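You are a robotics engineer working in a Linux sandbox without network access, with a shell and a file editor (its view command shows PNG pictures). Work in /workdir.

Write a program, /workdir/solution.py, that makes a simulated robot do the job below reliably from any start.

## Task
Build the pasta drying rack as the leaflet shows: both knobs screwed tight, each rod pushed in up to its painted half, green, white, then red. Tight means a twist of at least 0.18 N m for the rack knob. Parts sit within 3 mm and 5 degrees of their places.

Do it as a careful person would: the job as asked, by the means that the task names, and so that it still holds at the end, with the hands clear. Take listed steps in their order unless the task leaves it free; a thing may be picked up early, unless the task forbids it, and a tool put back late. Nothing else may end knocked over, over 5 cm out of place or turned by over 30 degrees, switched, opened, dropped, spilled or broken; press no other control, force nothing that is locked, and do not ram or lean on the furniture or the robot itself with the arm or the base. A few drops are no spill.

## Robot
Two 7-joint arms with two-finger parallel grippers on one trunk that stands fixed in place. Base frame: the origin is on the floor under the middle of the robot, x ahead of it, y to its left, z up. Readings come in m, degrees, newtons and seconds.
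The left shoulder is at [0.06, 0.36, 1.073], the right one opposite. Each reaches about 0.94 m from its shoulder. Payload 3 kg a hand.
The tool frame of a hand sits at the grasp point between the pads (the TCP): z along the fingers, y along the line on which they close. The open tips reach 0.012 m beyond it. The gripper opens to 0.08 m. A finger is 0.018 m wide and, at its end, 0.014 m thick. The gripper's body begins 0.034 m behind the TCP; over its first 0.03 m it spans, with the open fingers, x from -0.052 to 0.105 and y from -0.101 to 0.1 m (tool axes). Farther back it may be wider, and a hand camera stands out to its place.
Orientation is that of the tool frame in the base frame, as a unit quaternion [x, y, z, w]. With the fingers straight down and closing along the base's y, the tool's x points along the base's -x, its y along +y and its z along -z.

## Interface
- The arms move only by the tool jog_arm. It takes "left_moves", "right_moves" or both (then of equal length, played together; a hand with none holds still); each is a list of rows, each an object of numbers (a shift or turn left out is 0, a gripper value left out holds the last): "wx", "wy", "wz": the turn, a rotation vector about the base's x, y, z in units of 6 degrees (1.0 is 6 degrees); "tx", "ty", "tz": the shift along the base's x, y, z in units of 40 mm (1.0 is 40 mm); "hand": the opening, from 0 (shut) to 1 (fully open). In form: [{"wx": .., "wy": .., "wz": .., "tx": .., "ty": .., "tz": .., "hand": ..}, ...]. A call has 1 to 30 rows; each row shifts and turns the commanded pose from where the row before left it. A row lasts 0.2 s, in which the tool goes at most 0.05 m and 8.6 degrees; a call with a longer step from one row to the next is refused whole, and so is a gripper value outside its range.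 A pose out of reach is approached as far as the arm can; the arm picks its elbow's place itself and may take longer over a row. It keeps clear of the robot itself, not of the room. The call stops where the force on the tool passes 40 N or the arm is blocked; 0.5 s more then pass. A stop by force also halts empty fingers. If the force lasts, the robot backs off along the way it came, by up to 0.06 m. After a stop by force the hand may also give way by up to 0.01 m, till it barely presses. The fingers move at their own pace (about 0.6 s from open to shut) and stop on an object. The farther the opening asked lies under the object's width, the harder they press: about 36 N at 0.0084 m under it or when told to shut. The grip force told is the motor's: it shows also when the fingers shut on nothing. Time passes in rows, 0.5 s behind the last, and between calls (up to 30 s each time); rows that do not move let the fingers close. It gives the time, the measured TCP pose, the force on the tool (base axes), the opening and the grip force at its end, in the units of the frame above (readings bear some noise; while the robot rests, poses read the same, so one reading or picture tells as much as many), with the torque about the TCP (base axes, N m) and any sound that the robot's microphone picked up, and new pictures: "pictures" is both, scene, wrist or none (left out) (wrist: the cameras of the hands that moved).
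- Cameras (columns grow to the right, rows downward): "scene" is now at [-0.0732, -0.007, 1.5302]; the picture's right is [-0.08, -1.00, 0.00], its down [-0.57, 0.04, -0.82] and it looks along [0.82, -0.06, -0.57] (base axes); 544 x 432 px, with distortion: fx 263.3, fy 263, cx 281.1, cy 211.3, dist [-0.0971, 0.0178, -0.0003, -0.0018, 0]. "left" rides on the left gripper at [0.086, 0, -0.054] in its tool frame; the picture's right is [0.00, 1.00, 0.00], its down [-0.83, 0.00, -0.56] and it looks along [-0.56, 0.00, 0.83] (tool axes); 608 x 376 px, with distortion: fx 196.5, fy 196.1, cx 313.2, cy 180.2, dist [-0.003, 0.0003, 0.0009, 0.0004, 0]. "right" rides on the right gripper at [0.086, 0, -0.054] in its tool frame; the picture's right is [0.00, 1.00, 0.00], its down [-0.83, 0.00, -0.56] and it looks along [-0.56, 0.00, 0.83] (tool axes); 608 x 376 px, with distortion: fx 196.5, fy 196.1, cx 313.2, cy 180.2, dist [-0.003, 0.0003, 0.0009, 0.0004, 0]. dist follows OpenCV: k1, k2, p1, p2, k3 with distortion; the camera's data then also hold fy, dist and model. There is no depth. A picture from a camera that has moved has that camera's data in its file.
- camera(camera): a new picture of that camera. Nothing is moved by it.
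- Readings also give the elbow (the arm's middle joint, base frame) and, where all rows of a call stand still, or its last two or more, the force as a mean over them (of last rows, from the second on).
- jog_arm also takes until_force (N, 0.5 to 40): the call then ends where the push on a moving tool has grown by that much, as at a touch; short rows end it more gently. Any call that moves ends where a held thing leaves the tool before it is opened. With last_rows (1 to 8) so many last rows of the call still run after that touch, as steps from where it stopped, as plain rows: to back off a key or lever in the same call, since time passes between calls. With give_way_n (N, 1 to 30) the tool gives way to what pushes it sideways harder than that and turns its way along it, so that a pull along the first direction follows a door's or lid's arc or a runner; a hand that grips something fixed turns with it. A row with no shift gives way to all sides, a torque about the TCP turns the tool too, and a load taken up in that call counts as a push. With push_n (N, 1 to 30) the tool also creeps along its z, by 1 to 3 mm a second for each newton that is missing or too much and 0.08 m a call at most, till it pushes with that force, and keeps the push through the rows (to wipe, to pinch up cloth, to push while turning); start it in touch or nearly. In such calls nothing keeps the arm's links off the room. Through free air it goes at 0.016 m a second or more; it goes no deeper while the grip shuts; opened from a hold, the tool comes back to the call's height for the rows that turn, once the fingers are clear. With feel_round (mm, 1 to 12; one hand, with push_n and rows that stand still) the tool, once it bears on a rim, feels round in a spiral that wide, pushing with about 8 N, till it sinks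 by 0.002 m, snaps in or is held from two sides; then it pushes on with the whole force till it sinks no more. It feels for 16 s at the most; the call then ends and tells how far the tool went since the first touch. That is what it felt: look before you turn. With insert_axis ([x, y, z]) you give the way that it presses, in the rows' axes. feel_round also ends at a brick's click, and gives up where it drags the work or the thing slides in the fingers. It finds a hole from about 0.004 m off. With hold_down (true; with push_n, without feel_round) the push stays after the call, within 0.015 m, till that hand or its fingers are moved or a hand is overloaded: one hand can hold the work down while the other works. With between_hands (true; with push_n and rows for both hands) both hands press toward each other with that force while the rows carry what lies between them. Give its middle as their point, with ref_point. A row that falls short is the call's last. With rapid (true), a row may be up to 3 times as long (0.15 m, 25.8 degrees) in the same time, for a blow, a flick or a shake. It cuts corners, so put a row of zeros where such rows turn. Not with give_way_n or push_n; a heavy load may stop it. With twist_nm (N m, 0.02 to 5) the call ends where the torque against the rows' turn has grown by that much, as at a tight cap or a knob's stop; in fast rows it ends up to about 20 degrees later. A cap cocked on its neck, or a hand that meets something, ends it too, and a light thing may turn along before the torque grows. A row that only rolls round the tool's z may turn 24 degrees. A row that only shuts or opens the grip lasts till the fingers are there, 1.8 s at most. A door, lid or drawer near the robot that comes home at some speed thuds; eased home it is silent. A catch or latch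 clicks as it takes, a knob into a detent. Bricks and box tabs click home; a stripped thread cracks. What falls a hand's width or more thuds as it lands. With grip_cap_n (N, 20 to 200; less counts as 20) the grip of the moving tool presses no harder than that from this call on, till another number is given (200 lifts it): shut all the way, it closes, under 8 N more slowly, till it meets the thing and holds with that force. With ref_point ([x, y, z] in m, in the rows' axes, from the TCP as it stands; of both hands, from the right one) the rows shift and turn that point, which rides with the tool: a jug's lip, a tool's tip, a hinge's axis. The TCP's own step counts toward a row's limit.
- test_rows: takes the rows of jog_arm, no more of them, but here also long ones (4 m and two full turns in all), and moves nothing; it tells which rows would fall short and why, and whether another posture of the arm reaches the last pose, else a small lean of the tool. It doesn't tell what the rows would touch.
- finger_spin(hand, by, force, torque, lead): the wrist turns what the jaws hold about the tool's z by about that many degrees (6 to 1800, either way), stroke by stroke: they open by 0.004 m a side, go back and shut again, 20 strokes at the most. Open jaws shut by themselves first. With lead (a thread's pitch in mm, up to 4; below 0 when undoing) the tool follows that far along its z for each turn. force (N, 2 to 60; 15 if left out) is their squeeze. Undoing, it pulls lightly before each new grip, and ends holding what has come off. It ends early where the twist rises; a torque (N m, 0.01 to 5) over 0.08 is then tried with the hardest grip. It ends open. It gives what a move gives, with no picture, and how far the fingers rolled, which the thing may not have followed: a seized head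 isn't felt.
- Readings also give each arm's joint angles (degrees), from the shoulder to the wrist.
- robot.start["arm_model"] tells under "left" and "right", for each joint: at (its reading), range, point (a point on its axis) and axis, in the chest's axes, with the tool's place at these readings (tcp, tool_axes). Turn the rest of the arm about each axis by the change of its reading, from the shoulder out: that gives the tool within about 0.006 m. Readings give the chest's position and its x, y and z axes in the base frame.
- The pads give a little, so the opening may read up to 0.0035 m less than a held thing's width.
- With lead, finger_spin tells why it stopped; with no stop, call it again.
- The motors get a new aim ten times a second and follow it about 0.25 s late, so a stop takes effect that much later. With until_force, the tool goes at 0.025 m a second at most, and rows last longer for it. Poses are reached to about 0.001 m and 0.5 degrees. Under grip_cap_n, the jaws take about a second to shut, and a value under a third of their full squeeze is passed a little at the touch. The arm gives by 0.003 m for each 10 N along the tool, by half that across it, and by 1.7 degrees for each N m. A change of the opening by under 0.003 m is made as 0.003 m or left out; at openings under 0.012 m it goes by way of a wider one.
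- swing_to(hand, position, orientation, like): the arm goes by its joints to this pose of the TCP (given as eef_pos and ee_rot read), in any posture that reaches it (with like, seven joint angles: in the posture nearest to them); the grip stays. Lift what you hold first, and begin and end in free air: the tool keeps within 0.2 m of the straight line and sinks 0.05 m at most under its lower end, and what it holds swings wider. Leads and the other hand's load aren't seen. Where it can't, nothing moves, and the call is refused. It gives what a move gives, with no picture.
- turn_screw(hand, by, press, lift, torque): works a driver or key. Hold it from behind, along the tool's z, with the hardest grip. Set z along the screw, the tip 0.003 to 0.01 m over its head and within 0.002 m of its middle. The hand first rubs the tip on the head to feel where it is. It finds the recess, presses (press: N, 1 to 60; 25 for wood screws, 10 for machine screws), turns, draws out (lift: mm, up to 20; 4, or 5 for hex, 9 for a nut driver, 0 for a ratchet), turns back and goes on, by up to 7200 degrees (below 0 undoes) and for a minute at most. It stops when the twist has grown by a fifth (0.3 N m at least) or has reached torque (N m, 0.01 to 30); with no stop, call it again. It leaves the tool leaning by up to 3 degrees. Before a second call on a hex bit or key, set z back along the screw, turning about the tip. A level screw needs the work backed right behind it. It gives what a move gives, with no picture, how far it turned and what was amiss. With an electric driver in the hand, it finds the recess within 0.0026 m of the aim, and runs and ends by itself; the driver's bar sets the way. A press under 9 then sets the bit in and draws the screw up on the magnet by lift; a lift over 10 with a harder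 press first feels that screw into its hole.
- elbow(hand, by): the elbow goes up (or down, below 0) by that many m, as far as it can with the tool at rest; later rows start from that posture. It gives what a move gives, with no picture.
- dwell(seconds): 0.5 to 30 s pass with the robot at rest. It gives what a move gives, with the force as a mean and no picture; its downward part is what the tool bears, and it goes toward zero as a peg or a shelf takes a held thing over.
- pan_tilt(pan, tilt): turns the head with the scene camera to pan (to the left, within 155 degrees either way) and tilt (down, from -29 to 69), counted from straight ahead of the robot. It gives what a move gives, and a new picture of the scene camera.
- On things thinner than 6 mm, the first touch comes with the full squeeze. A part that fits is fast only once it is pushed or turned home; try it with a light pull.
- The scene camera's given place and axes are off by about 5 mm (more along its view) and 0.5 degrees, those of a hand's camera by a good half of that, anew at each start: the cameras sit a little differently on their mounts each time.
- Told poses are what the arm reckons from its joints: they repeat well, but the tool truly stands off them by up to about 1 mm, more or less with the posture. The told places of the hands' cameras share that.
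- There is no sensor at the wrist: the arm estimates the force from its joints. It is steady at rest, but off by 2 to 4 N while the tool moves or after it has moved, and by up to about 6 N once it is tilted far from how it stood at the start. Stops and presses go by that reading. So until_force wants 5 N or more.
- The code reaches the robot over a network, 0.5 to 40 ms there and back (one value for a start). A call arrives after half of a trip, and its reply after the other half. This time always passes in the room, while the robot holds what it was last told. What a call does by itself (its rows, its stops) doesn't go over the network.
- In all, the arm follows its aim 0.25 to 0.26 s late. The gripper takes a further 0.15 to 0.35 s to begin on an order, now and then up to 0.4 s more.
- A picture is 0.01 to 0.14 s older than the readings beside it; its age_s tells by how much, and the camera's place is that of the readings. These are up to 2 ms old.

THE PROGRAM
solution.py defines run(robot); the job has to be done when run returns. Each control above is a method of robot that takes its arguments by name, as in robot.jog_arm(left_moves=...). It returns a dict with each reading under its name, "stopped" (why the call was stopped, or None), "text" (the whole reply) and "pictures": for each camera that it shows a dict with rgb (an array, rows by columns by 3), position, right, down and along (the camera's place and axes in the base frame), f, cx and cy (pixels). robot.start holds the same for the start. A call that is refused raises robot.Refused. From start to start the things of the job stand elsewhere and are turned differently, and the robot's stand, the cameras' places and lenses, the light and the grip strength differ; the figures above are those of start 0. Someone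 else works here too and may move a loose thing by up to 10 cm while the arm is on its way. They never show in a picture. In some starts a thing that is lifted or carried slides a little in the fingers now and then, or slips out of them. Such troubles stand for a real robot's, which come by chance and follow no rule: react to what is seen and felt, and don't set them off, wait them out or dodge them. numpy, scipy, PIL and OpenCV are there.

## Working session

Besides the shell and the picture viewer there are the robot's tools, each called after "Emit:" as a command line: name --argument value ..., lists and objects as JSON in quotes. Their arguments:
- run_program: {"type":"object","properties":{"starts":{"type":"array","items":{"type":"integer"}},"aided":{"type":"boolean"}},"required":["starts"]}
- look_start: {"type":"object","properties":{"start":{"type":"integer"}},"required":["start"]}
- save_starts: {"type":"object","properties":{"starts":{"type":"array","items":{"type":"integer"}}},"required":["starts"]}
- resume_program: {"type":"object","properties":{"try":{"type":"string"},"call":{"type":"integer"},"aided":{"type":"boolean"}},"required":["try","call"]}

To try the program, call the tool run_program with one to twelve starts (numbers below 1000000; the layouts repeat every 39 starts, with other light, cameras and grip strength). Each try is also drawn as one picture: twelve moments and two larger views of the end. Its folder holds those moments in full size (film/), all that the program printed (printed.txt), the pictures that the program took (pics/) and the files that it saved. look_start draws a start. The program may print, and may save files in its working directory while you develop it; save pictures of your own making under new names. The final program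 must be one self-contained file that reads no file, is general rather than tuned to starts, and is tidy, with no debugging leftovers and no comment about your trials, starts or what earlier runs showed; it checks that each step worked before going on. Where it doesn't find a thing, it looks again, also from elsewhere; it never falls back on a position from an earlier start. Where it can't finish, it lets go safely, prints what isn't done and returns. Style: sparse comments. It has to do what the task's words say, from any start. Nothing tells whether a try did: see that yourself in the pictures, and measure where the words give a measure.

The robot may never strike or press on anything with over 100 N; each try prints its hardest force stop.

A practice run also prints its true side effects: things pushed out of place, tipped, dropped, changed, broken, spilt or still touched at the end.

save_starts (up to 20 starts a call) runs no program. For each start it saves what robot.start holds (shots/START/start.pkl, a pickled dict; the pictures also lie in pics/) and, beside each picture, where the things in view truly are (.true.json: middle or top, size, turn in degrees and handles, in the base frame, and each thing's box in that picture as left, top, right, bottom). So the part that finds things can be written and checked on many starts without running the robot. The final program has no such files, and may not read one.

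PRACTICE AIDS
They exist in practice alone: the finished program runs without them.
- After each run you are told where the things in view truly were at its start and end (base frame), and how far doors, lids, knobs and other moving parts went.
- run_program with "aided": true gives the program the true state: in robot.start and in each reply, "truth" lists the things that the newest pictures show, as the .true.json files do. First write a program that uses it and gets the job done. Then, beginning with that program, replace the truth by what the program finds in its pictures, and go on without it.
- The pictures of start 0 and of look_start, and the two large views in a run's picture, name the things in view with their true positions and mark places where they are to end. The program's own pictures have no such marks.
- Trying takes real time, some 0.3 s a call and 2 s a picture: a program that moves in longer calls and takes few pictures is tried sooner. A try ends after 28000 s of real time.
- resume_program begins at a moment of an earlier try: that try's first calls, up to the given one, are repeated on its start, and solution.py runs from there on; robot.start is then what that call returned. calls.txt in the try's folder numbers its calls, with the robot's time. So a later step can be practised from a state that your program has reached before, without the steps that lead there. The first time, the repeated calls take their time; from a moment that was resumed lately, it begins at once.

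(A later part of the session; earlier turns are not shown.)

```bash
cd /workdir && wc -l solution.py src/*.py && ls runs | tail -5 && ls runs/$(ls runs | tail -1) | head -30
```

```text
  1444 solution.py
    77 src/a_head.py
   168 src/b_shapes.py
   262 src/c_vision.py
   192 src/d_arm.py
   741 src/e_job.py
     4 src/x_run.py
  2888 total
028_start221
028_start224
028_start227
028_start230
028_start233
calls.txt
film
film.png
pics
printed.txt
solution.py
```

```bash
cd /workdir && cat src/a_head.py src/b_shapes.py src/c_vision.py
```

```text
"""Builds the pasta drying rack: posts, rail, knobs, then the rods by colour."""
import collections
import contextlib
import functools
import itertools

import cv2
import numpy as np
from scipy.spatial import ConvexHull
from scipy.spatial.transform import Rotation

X, Y, Z = np.eye(3)
TABLE = 0.76
WOOD, DARK, GREEN, WHITE, RED, BLACK, OTHER = range(7)


# ---------------------------------------------------------------- poses (4 x 4)

def move(*p):
    pose = np.eye(4)
    pose[:3, 3] = p[0] if len(p) == 1 else p
    return pose


def turn(axis, degrees=1.0):
    pose = np.eye(4)
    pose[:3, :3] = Rotation.from_rotvec(np.asarray(axis, float) * degrees, degrees=True).as_matrix()
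    return pose


def inverse(pose):
    return np.linalg.inv(pose)


def apply(pose, points):
    return np.asarray(points, float) @ pose[:3, :3].T + pose[:3, 3]


def place(pose):
    return pose[:3, 3].copy()


def heading(pose):
    return np.degrees(np.arctan2(pose[1, 0], pose[0, 0]))


def rotation_between(a, b):
    return Rotation.from_matrix(b[:3, :3] @ a[:3, :3].T).as_rotvec(degrees=True)


def between(a, b):
    """Poses close together along the straight way from one to another."""
    shift, rotation = place(b) - place(a), rotation_between(a, b)
    shares = np.linspace(0, 1, int(max(norm(shift) / 0.015, norm(rotation) / 5)) + 2)
    return [move(place(a) + share * shift) @ turn(rotation, share) @ move(-place(a)) @ a for share in shares]


def raised(pose, height):
    return move(0, 0, height) @ pose


def level(pose):
    return move(place(pose)) @ turn(Z, heading(pose))


def swung(pose, centre, degrees):
    """The pose turned about the vertical through a point."""
    return move(centre) @ turn(Z, degrees) @ move(-centre) @ pose


def norm(v):
    return np.linalg.norm(v, axis=-1)


def unit(v):
    return v / (norm(v)[..., None] + 1e-12)


# ---------------------------------------------------------------- shapes of the kit

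class Solid:
    """A convex piece. Each edge is: its ends, its two faces' normals, the way outward."""

    def __init__(self, colour, points, holes=()):
        points = np.array(points, float)
        hull = ConvexHull(points)
        self.colour = colour
        self.planes = np.unique(hull.equations.round(6), axis=0)
        self.centre = (points.min(0) + points.max(0)) / 2
        self.radius = norm(points - self.centre).max()
        edges = []
        for i, k in itertools.product(range(len(hull.simplices)), range(3)):
            j = hull.neighbors[i, k]
            a, b = hull.equations[[i, j], :3]
            if j > i and a @ b < 0.999:
                edges.append([*points[np.delete(hull.simplices[i], k)], a, b, a + b])
        self.first_hole = len(edges)
        for rim, normal in holes:
            for a, b in zip(rim, np.roll(rim, 1, 0)):
                edges.append([a, b, normal, normal, unit((a + b) / 2 - rim.mean(0))])
        self.edges = np.array(edges)
        self.outline = np.vstack([np.linspace(a, b, int(norm(b - a) / 0.012) + 2) for a, b in self.edges[:, :2]])


def ring(centre, axis, radius, corners=24):
    angle = (np.arange(corners) + 0.5) * 2 * np.pi / corners
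    u, v = np.roll(axis, 1), np.roll(axis, 2)
    return np.array(centre) + radius / np.cos(np.pi / corners) ** (1 if corners == 4 else 0.5) * (
        np.outer(np.cos(angle), u) + np.outer(np.sin(angle), v))


def block(colour, half_x, half_y, low, high, at=(0, 0), holes=()):
    return Solid(colour, list(itertools.product(
        (at[0] - half_x, at[0] + half_x), (at[1] - half_y, at[1] + half_y), (low, high))), holes)


def turned(colour, axis, profile, holes=()):
    return Solid(colour, np.vstack([ring(axis * t, axis, r) for t, r in profile]), holes)


SOCKET_Y, SOCKET_FLOOR, BASE_TOP, COLLAR_TOP = 0.14, 0.007, 0.0214, 0.0377
TENON, POST_TOP, STUD_TOP = 0.031, 0.191, 0.229
RAIL_HALF, HOLE_PITCH = np.array([0.013, 0.1587, 0.015]), 0.035
RAIL_HEIGHT, RAIL_TOP = (SOCKET_FLOOR + POST_TOP + k * RAIL_HALF[2] for k in (1, 2))
ROD_HALF, PAINT_END = 0.118, -0.013
BOARD_TOP, HOLDER_TOP, PEDESTAL_TOP, RAIL_REST, ROD_REST = 0.0132, 0.047, 0.034, 0.037, 0.0295
HOLDERS = [(0.004, -0.055), (0.076, -0.055)]
PEDESTALS = [(-0.075, 0.025), (-0.075, -0.055)]
CRADLES = [0.036 * k for k in range(3, -4, -1)]

BASE = [block(WOOD, 0.0692, 0.1694, 0.0007, BASE_TOP)] + [
    block(WOOD, 0.0195, 0.0195, BASE_TOP, COLLAR_TOP, (0, y), [(ring((0, y, COLLAR_TOP), Z, 0.008, 4), Z)])
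    for y in (-SOCKET_Y, SOCKET_Y)]
POST = [block(WOOD, 0.0115, 0.0115, TENON, POST_TOP), block(WOOD, 0.0075, 0.0075, 0, TENON),
        turned(OTHER, Z, [(POST_TOP, 0.004), (STUD_TOP, 0.004)])]
RAIL = [block(WOOD, RAIL_HALF[0], RAIL_HALF[1], -RAIL_HALF[2], RAIL_HALF[2], holes=(
    [(ring((s * 0.0118, k * HOLE_PITCH, 0), X, 0.006, 16), s * X) for k in range(-3, 4) for s in (-1, 1)]
    + [(ring((0, y, s * 0.013), Z, 0.0042, 12), s * Z) for y in (-SOCKET_Y, SOCKET_Y) for s in (-1, 1)]))]
KNOB = [turned(WOOD, Z, [(0.0006, 0.0159), (0.0204, 0.0159), (0.024, 0.01395), (0.0262, 0.01115)],
               [(ring((0, 0, 0.0006), Z, 0.0042, 12), -Z)])]
ROD = {colour: [turned(colour, X, [(-ROD_HALF, 0.0052), (-0.115, 0.0075), (PAINT_END, 0.0075)]),
                turned(WOOD, X, [(PAINT_END, 0.006), (0.114, 0.006), (ROD_HALF, 0.004)])]
       for colour in (GREEN, WHITE, RED, OTHER)}
POST_BOARD = ([block(DARK, 0.1095, 0.0995, 0.0005, BOARD_TOP)]
              + [block(DARK, 0.0145, 0.0145, BOARD_TOP, HOLDER_TOP, at) for at in HOLDERS]
              + [block(DARK, 0.022, 0.022, BOARD_TOP, PEDESTAL_TOP, at) for at in PEDESTALS])
RAIL_BOARD = [block(DARK, 0.0345, 0.1695, 0.0005, BOARD_TOP)]
ROD_BOARD = [block(DARK, 0.1445, 0.1205, 0.0005, BOARD_TOP)]


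@functools.cache
def gripper(opening):
    solids = [block(OTHER, 0.034, 0.102, -0.16, -0.033), block(OTHER, 0.035, 0.03, -0.085, -0.034, (0.07, 0)),
              turned(OTHER, Z, [(-0.26, 0.052), (-0.055, 0.052)])]
    for side in (-1, 1):
        solids.append(block(BLACK, 0.0086, 0.0048, -0.0068, 0.0094, (0.0003, side * (opening / 2 + 0.0047))))
        for outline in ([(0.0096, 0.009), (0.0155, 0.009), (0.0096, -0.007), (0.018, -0.007)],
                        [(0.0096, -0.007), (0.019, -0.007), (0.032, -0.024), (0.033, -0.036), (0.008, -0.036)]):
            solids.append(Solid(OTHER, [(x, side * (opening / 2 + y), z) for y, z in outline for x in (-0.009, 0.009)]))
    return solids


def turns(axis, step):
    return [turn(axis, angle) for angle in range(0, 360, step)]


# For a stray part: the points to take it by, how it may lie, and the turns that leave it alike.
Kind = collections.namedtuple('Kind', 'grips lies twins')
ON_SIDE = turn(Y, 90)
POST_KIND = Kind([0.14 * Z, 0.09 * Z, 0.208 * Z], [move(-0.1, 0, 0.0115) @ ON_SIDE, move(0, 0, 0)], turns(Z, 90))
RAIL_KIND = Kind([0.0175 * Y, -0.0525 * Y], [move(0, 0, 0.015), move(0, 0, 0.013) @ ON_SIDE],
                 [a @ b for a in turns(Z, 180) for b in turns(Y, 180)])
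KNOB_KIND = Kind([0.014 * Z], [move(0, 0, 0), move(-0.013, 0, 0.016) @ ON_SIDE, move(0, 0, 0.0265) @ turn(Y, 180)],
                 turns(Z, 15))
ROD_KIND = Kind([x * X for x in (-0.03, 0.015, -0.06, 0.05, -0.085, 0.08, -0.107, 0.107)], [move(0, 0, 0.007)],
                turns(X, 15))


class Thing:
    def __init__(self, solids, pose):
        self.solids, self.pose = solids, pose

    def outline(self, pose=None):
        return apply(self.pose if pose is None else pose, np.vstack([solid.outline for solid in self.solids]))

    def distance(self, pose):
        """How far its farthest corner is from where it would be in another pose."""
        return norm(self.outline(pose) - self.outline()).max()

    def contains(self, points):
        local = apply(inverse(self.pose), points)
        return any((local[norm(local - s.centre) < s.radius] @ s.planes[:, :3].T < -s.planes[:, 3]).all(1).any()
                   for s in self.solids)

    def meets(self, *others):
        mine = self.outline()
        return self.contains(np.vstack([other.outline() for other in others])) or any(
            other.contains(mine) for other in others)

    def width(self, hold):
        """How wide it is between the pads, with the tool at this pose in its own frame."""
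        solid = min(self.solids, key=lambda solid: (solid.planes @ hold[:, 3]).max())
        return np.ptp(solid.edges[:, :2] @ hold[:3, 1])


class Part(Thing):
    """A piece of the kit. It has a slot on the board that leads its tray, and a seat on the base."""

    def __init__(self, solids, kind, tray, slot, base, seat=None):
        self.kind, self.tray, self.slot, self.base, self.seat = kind, tray, slot, base, seat
        super().__init__(solids, self.home)
        tray.append(self)

    @property
    def home(self):
        return self.tray[0].pose @ self.slot

    @property
    def goal(self):
        return self.base.pose @ self.seat

    def look_alikes(self):
        """Its other ways of lying at the same place."""
        centre, points = self.solids[0].centre, self.outline()[:, :2]
        ahead = np.degrees(np.arctan2(*np.linalg.eigh(np.cov(points.T))[1][::-1, 1]))
        return [move(apply(self.pose, centre)) @ turn(Z, ahead + yaw) @ move(-apply(lying, centre)) @ lying
                for lying in self.kind.lies for yaw in range(0, 360, 30)]


def first_hit(things, eye, rays):
    """For each ray from the eye: the index of the thing it meets first, and that spot's colour."""
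    depth = np.full(len(rays), np.inf)
    owner, colour = np.full(len(rays), -1), np.full(len(rays), OTHER)
    rays = unit(rays)
    for index, thing in enumerate(things):
        start, ways = apply(inverse(thing.pose), eye), rays @ thing.pose[:3, :3]
        for solid in thing.solids:
            near = np.flatnonzero(norm(np.cross(ways, solid.centre - start)) < solid.radius)
            slope = ways[near] @ solid.planes[:, :3].T
            at = -(solid.planes[:, :3] @ start + solid.planes[:, 3]) / (slope + 1e-12)
            enter = np.where(slope < 0, at, 0).max(1, initial=0)
            hit = (enter > 0) & (enter < np.where(slope >= 0, at, 9).min(1, initial=9)) & (enter < depth[near])
            depth[near[hit]], owner[near[hit]], colour[near[hit]] = enter[hit], index, solid.colour
    return owner, colour


# ---------------------------------------------------------------- vision

# Typical log(R/B), log(R/G) and log(G) of each colour against the table top, and their spreads.
TINTS = np.array([[0.6, 0.225, -0.4], [0.58, 0.3, -1.1], [0.0, -0.35, -0.5], [0.1, 0.04, 0.0],
                  [0.88, 0.78, -0.9], [0.1, 0.05, -1.5], [0, 0, 0]], np.float32)
SPREADS = np.array([[0.16, 0.08, 0.6], [0.2, 0.1, 0.45], [0.2, 0.15, 0.7], [0.16, 0.1, 0.45],
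                    [0.28, 0.2, 0.7], [0.5, 0.25, 0.5], [9, 9, 9]], np.float32)
OUTLINE, CREASE, HOLE = range(3)


class View:
    """An undistorted picture, its camera's pose, and where the grippers were."""

    def __init__(self, picture, pose, hands, scene, greys):
        self.pose, self.hands = pose, hands
        self.lens = np.array([[picture['f'], 0, picture['cx']],
                              [0, picture.get('fy', picture['f']), picture['cy']], [0, 0, 1]])
        self.image = cv2.undistort(np.asarray(picture['rgb'], np.float32), self.lens,
                                   np.array(picture.get('dist', np.zeros(5)), float))
        self.grey = self._table_colour(scene, greys)
        self.strange = np.ones(self.image.shape[:2], np.float32)

    def _table_colour(self, scene, greys):
        """The table's brightness in this picture, with its usual hue in this camera's."""
        spots = np.mgrid[0.58:0.98:0.008, -0.4:0.62:0.008, TABLE:TABLE + 1].reshape(3, -1).T
        seen = self.read(self.project(spots)[0][None])[0][self.shows(spots, scene)]
        seen = seen[(np.abs(np.log((seen[:, 0] + 4) / (seen[:, 2] + 4)) + 0.07) < 0.33) & (seen[:, 1] > 70)]
        if len(seen) > 150:
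            greys.append(np.median(seen, 0))
        greys = np.array(greys or [(140, 143, 150)], np.float32)
        return np.median(greys / greys[:, 1:2], 0) * greys[-1, 1]

    def shows(self, points, scene=()):
        """Which points are in the picture and hidden neither by a hand nor by these things."""
        inside, eye = self.project(points)[1], place(self.pose)
        inside[inside] = first_hit(self.hands + list(scene), eye, points[inside] - eye)[0] < 0
        return inside

    def project(self, points):
        local = apply(inverse(self.pose), points) @ self.lens.T
        pixels = local[..., :2] / np.maximum(local[..., 2:], 1e-3)
        inside = ((pixels > 4) & (pixels < np.array(self.image.shape[1::-1]) - 5)).all(-1)
        return pixels, inside & (local[..., 2] > 0.02)

    def rays(self, pixels):
        return np.c_[pixels, np.ones(len(pixels))] @ inverse(self.lens).T @ self.pose[:3, :3].T

    def read(self, pixels, image=None):
        return cv2.remap(self.image if image is None else image, pixels.astype(np.float32), None, cv2.INTER_LINEAR,
                         borderMode=cv2.BORDER_REPLICATE)

    def set_aside(self, things):
        """From now on the edges of these things count for no other."""
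        for thing in things:
            for pixel in np.rint(Edges(self, thing, things, 1).pixels).astype(int).tolist():
                cv2.circle(self.strange, pixel, 2, 0, -1)

    def likeness(self, rgb, colour):
        r, g, b = np.moveaxis(np.log((rgb + 4) / (self.grey + 4)), -1, 0)
        far = (((np.stack([r - b, r - g, g], -1) - TINTS[colour]) / SPREADS[colour]) ** 2).sum(-1)
        return 1 / (1 + (far / 4.5) ** 2)

    def cue(self, points, colour, wooden):
        """How much these points look like a top face of this colour. Before wood, only the shade around it tells."""
        pixels = self.project(points)[0]
        rgb = self.read(pixels)
        like = self.likeness(rgb, colour)
        if colour != WOOD:
            return like
        light = np.log(self.image[..., 1] + 4)
        bright = np.tanh((light - cv2.GaussianBlur(light, (0, 0), 6)) / 0.12) * self.strange / 2
        return np.where(self.shows(points, wooden), like - self.likeness(rgb, DARK), like * self.read(pixels, bright))


class Edges:
    """Points along a thing's visible edges, each with the edge strength found across it."""

    def __init__(self, view, thing, scene, span):
        self.view, self.thing, self.span = view, thing, span
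        self._sample()
        self._keep_visible(scene + view.hands)
        self.score = self._measure() if len(self.points) else np.zeros((0, 4 * span + 1), np.float32)

    def _sample(self):
        view, pose = self.view, self.thing.pose
        eye = apply(inverse(pose), place(view.pose))
        solids = self.thing.solids
        a, b, n1, n2, out = np.vstack([s.edges for s in solids]).transpose(1, 0, 2)
        hole = np.concatenate([np.arange(len(s.edges)) >= s.first_hole for s in solids])
        colour = np.concatenate([np.full(len(s.edges), s.colour) for s in solids])
        f1, f2 = ((unit(eye - a) * n).sum(1) for n in (n1, n2))
        kind = np.select([hole & (f1 > 0.4), f1 * f2 < 0, (np.minimum(f1, f2) > 0.12) & ((n1 * n2).sum(1) < 0.75)],
                         [HOLE, OUTLINE, CREASE], -1)
        length = norm(b - a)
        count = np.where((kind >= 0) & (colour != OTHER), np.ceil(length / 0.001), 0).astype(int)
        edge = np.repeat(np.arange(len(a)), count)
        along = (np.arange(len(edge)) - (np.cumsum(count) - count)[edge] + 0.5) / count[edge]
        points = apply(pose, a[edge] + along[:, None] * (b - a)[edge])
        step = ((b - a) / np.maximum(count, 1)[:, None])[edge] @ pose[:3, :3].T
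        pixels, inside = view.project(points)
        gone = np.cumsum(inside * norm(view.project(points + step)[0] - pixels) / np.where(hole[edge], 2, 4))
        keep = np.flatnonzero(np.diff(np.floor(gone), prepend=0) > 0)
        self.edge, self.points, self.pixels = edge[keep], points[keep], pixels[keep]
        self.kind, self.inner = kind[self.edge], colour[self.edge]
        sight = self.points - place(view.pose)
        across = np.cross(step[keep], sight)
        across *= np.sign((across * (out[self.edge] @ pose[:3, :3].T)).sum(1))[:, None]
        normals = across @ view.pose[:3, :2] / np.diag(view.lens)[:2]
        self.normals = unit(normals)
        self.gain = across / (norm(normals) * (sight @ view.pose[:3, 2]) + 1e-18)[:, None]

    def _keep_visible(self, scene):
        scene = [self.thing] + [t for t in scene if t is not self.thing]
        (owner, colour), (beyond, self.outer) = (
            first_hit(scene, place(self.view.pose), self.view.rays(self.pixels + side * self.normals))
            for side in (-1.5, 2))
        keep = (owner == 0) & (colour == self.inner) & ((self.kind == OUTLINE) | (beyond == 0))
        keep &= ~np.isin(beyond, [i for i, t in enumerate(scene) if i and t in self.view.hands])
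        for name in 'edge points pixels kind inner outer normals gain'.split():
            setattr(self, name, getattr(self, name)[keep])
        self.clear = (self.kind == HOLE) | (self.inner != self.outer)
        self.weight = np.where(self.clear, 1, 0.4) / np.sqrt(1 + np.bincount(self.edge)[self.edge] / 12)

    def _measure(self):
        offsets = np.arange(-2 * self.span - 5, 2 * self.span + 6) / 2
        line = self.pixels[:, None] + offsets[:, None] * self.normals[:, None]
        beside = (self.normals[:, ::-1] * [-1, 1])[:, None] * np.where(self.kind == HOLE, 0.5, 1.3)[:, None, None]
        rgb = sum(self.view.read(line + k * beside) for k in (-1, 0, 1)) / 3
        inner, outer = rgb[:, 1:-9], rgb[:, 9:-1]
        slope = norm(rgb[:, 2:-2][:, 4:] + rgb[:, 2:-2][:, 3:-1] - rgb[:, 2:-2][:, 1:-3] - rgb[:, 2:-2][:, :-4])
        left, middle, right = slope[:, :-2], slope[:, 1:-1], slope[:, 2:]
        self.found = offsets[5:-5] + np.clip((right - left) / (4 * (2 * middle - left - right) + 1e-6), -0.25, 0.25)
        own, other, kind = self.inner[:, None], self.outer[:, None], self.kind[:, None]
        like = self.view.likeness
        brighter = np.tanh(6 * np.log((inner[..., 1] + 4) / (outer[..., 1] + 4)))
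        fitting = np.select(
            [kind == HOLE, other == OTHER, (own == WOOD) & (other == DARK), (own == DARK) & (other == WOOD)],
            [like(outer, own) * np.maximum(-brighter, 0), like(inner, own) * (1 - 0.75 * like(outer, own)),
             like(inner, own) * like(outer, other) * (0.6 + 0.4 * brighter),
             like(inner, own) * like(outer, other) * (0.6 - 0.4 * brighter)],
            like(inner, own) * like(outer, other))
        strength = np.tanh((middle / (0.22 * (rgb[:, 5:-5].mean(-1) + 30))) ** 2)
        return (strength * fitting * (middle >= left) * (middle > right)).astype(np.float32)

    def support(self):
        """For each of the thing's axes: the plain edge points that the picture bears out, and all."""
        borne = self.score[:, 2 * self.span - 3:2 * self.span + 4].max(1, initial=0) > 0.2
        share = unit(self.gain @ self.thing.pose[:3, :3]) ** 2 * self.clear[:, None]
        return np.array([borne @ share, share.sum(0)])


class Freedom:
    """Lets things or views move as one in a frame, or each alike in its own; spreads in mm and degrees."""

    def __init__(self, members, spreads, frame=None):
        self.members, self.frame = members, frame
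        self.spreads = np.array(spreads, float) * np.repeat([1e-3, np.pi / 180], 3)
        self.used = np.zeros(6)

    def slopes(self, edges):
        slopes = np.zeros((len(edges.points), 6))
        for member, sign in ((edges.thing, 1), (edges.view, -1)):
            if member in self.members:
                frame = member.pose if self.frame is None else self.frame
                lever = np.cross(edges.points - place(frame), edges.gain)
                slopes += sign * np.c_[edges.gain @ frame[:3, :3], lever @ frame[:3, :3]]
        return slopes * self.spreads

    def shift(self, step):
        self.used += step
        step = step * self.spreads
        change = move(step[:3]) @ turn(np.degrees(step[3:]))
        for member in self.members:
            frame = member.pose if self.frame is None else self.frame
            member.pose = frame @ change @ inverse(frame) @ member.pose


def fit(views, things, scene, freedoms, span=16, pads=False):
    """Moves the freedoms until the things' edges lie on the pictures'. Gives the share that does."""
    random = np.random.default_rng(0)
    for reach in (span, span // 2, 3, 3):
        edges = [Edges(view, thing, scene, reach) for view in views for thing in things + view.hands[:pads]]
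        score, weight = np.vstack([e.score for e in edges]), np.concatenate([e.weight for e in edges])
        if len(score) < 8:
            return 0.0
        found = np.vstack([e.found for e in edges if len(e.points)])
        slopes = np.vstack([np.hstack([f.slopes(e) for f in freedoms]) for e in edges])
        used = np.concatenate([f.used for f in freedoms])
        step = np.zeros(len(used))
        if reach > 3:
            step = _search(score * weight[:, None], slopes, used, random)
        for window in (1.6, 1.1, 0.8, 0.7):
            near = score * np.exp(-0.5 * ((found - (slopes @ step)[:, None]) / window) ** 2)
            rows, best = np.arange(len(near)), near.argmax(1)
            pull = slopes.T * near[rows, best] * weight / 0.5 ** 2
            step = np.linalg.solve(pull @ slopes + np.eye(len(step)), pull @ found[rows, best] - used)
        for freedom, part in zip(freedoms, step.reshape(-1, 6)):
            freedom.shift(part)
    borne, seen = sum(e.support() for e in edges)
    return min(borne.sum() / max(seen.sum(), 12), ((borne + 2) / (seen + 2)).min() + 0.15)


def _search(score, slopes, used, random):
    """Tries many steps of each freedom in turn, ever finer, for the most edge strength."""
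    step = np.zeros(len(used))
    centre = score.shape[1] // 2
    for scale, blur in ((1.2, 4), (0.5, 3), (0.2, 2), (0.08, 1.5)):
        kernel = np.exp(-0.5 * (np.arange(-8, 9) / blur) ** 2).astype(np.float32)
        soft = np.minimum(cv2.filter2D(score.astype(np.float32), -1, kernel[None], borderType=cv2.BORDER_CONSTANT),
                          1.2 * score.max(1, keepdims=True))
        for first in range(0, len(used), 6):
            block = slice(first, first + 6)
            rows = np.flatnonzero(slopes[:, block].any(1))
            if not len(rows) or norm(slopes[rows, block]).max() < 1:
                continue
            thin = len(rows) // 300 + 1
            rows = rows[::thin]
            tries = np.vstack([np.zeros(6), scale * random.normal(size=(600, 6)) * slopes[:, block].any(0)])
            index = np.rint(2 * (slopes[rows] @ step + tries @ slopes[rows, block].T)).astype(int) + centre
            gain = thin * (soft[rows, np.clip(index, 0, 2 * centre)] * (np.abs(index - centre) <= centre)).sum(1)
            step[block] += tries[np.argmax(gain - 0.5 * norm(used[block] + step[block] + tries) ** 2)]
    return step


def search(views, solids, rest, around, reach, headings, scene=(), wooden=()):
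    """The three poses near a place where a thing lying as in `rest` best matches the pictures' colours."""
    inner, outer, colours = [], [], []
    for solid in solids:
        if solid.colour == OTHER or any(other.radius > 3 * solid.radius for other in solids):
            continue
        corners = apply(rest, solid.edges[:, :2].reshape(-1, 3))
        low, high = corners.min(0), corners.max(0)
        half, middle = (high - low)[:2] / 2, (high + low)[:2] / 2
        angle = np.linspace(0, 2 * np.pi, 24, endpoint=False)
        rim = np.c_[np.cos(angle), np.sin(angle)]
        rim /= np.abs(rim).max(1, keepdims=True)
        height = np.full(len(rim), high[2] - min(0.007, (high[2] - low[2]) / 4))
        inner.append(np.c_[middle + rim * np.maximum(half - 0.008, half / 3), height])
        outer.append(np.c_[middle + rim * (half + 0.008), height])
        colours += [solid.colour] * len(rim)
    inner, outer, cell = np.vstack(inner), np.vstack(outer), 0.003
    size, border = int(reach / cell), int(np.abs(outer[:, :2]).max() * 1.5 / cell) + 2
    ticks = np.arange(-size - border, size + border + 1) * cell
    grid = np.stack(np.meshgrid(around[0] + ticks, around[1] + ticks, inner[:, 2].mean(), indexing='ij'), -1)[:, :, 0]
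    maps, weight = dict.fromkeys(colours, 0), 1e-3
    for view in views:
        inside = view.shows(grid, scene)
        weight += inside
        for colour in maps:
            maps[colour] += inside * view.cue(grid, colour, wooden)
    totals = np.zeros((len(headings), 2 * size + 1, 2 * size + 1), np.float32)
    for total, angle in zip(totals, headings):
        for points, sign in ((inner, 1), (outer, -0.7)):
            cells = np.rint(apply(turn(Z, angle), points)[:, :2] / cell).astype(int) + border
            for (i, j), colour in zip(cells, colours):
                window = np.s_[i:i + 2 * size + 1, j:j + 2 * size + 1]
                total += sign * maps[colour][window] / weight[window]
    for _ in range(3):
        k, i, j = np.unravel_index(totals.argmax(), totals.shape)
        totals[:, max(i - 4, 0):i + 5, max(j - 4, 0):j + 5] = -np.inf
        yield move(around[0] + (i - size) * cell, around[1] + (j - size) * cell, 0) @ turn(Z, headings[k]) @ rest
```

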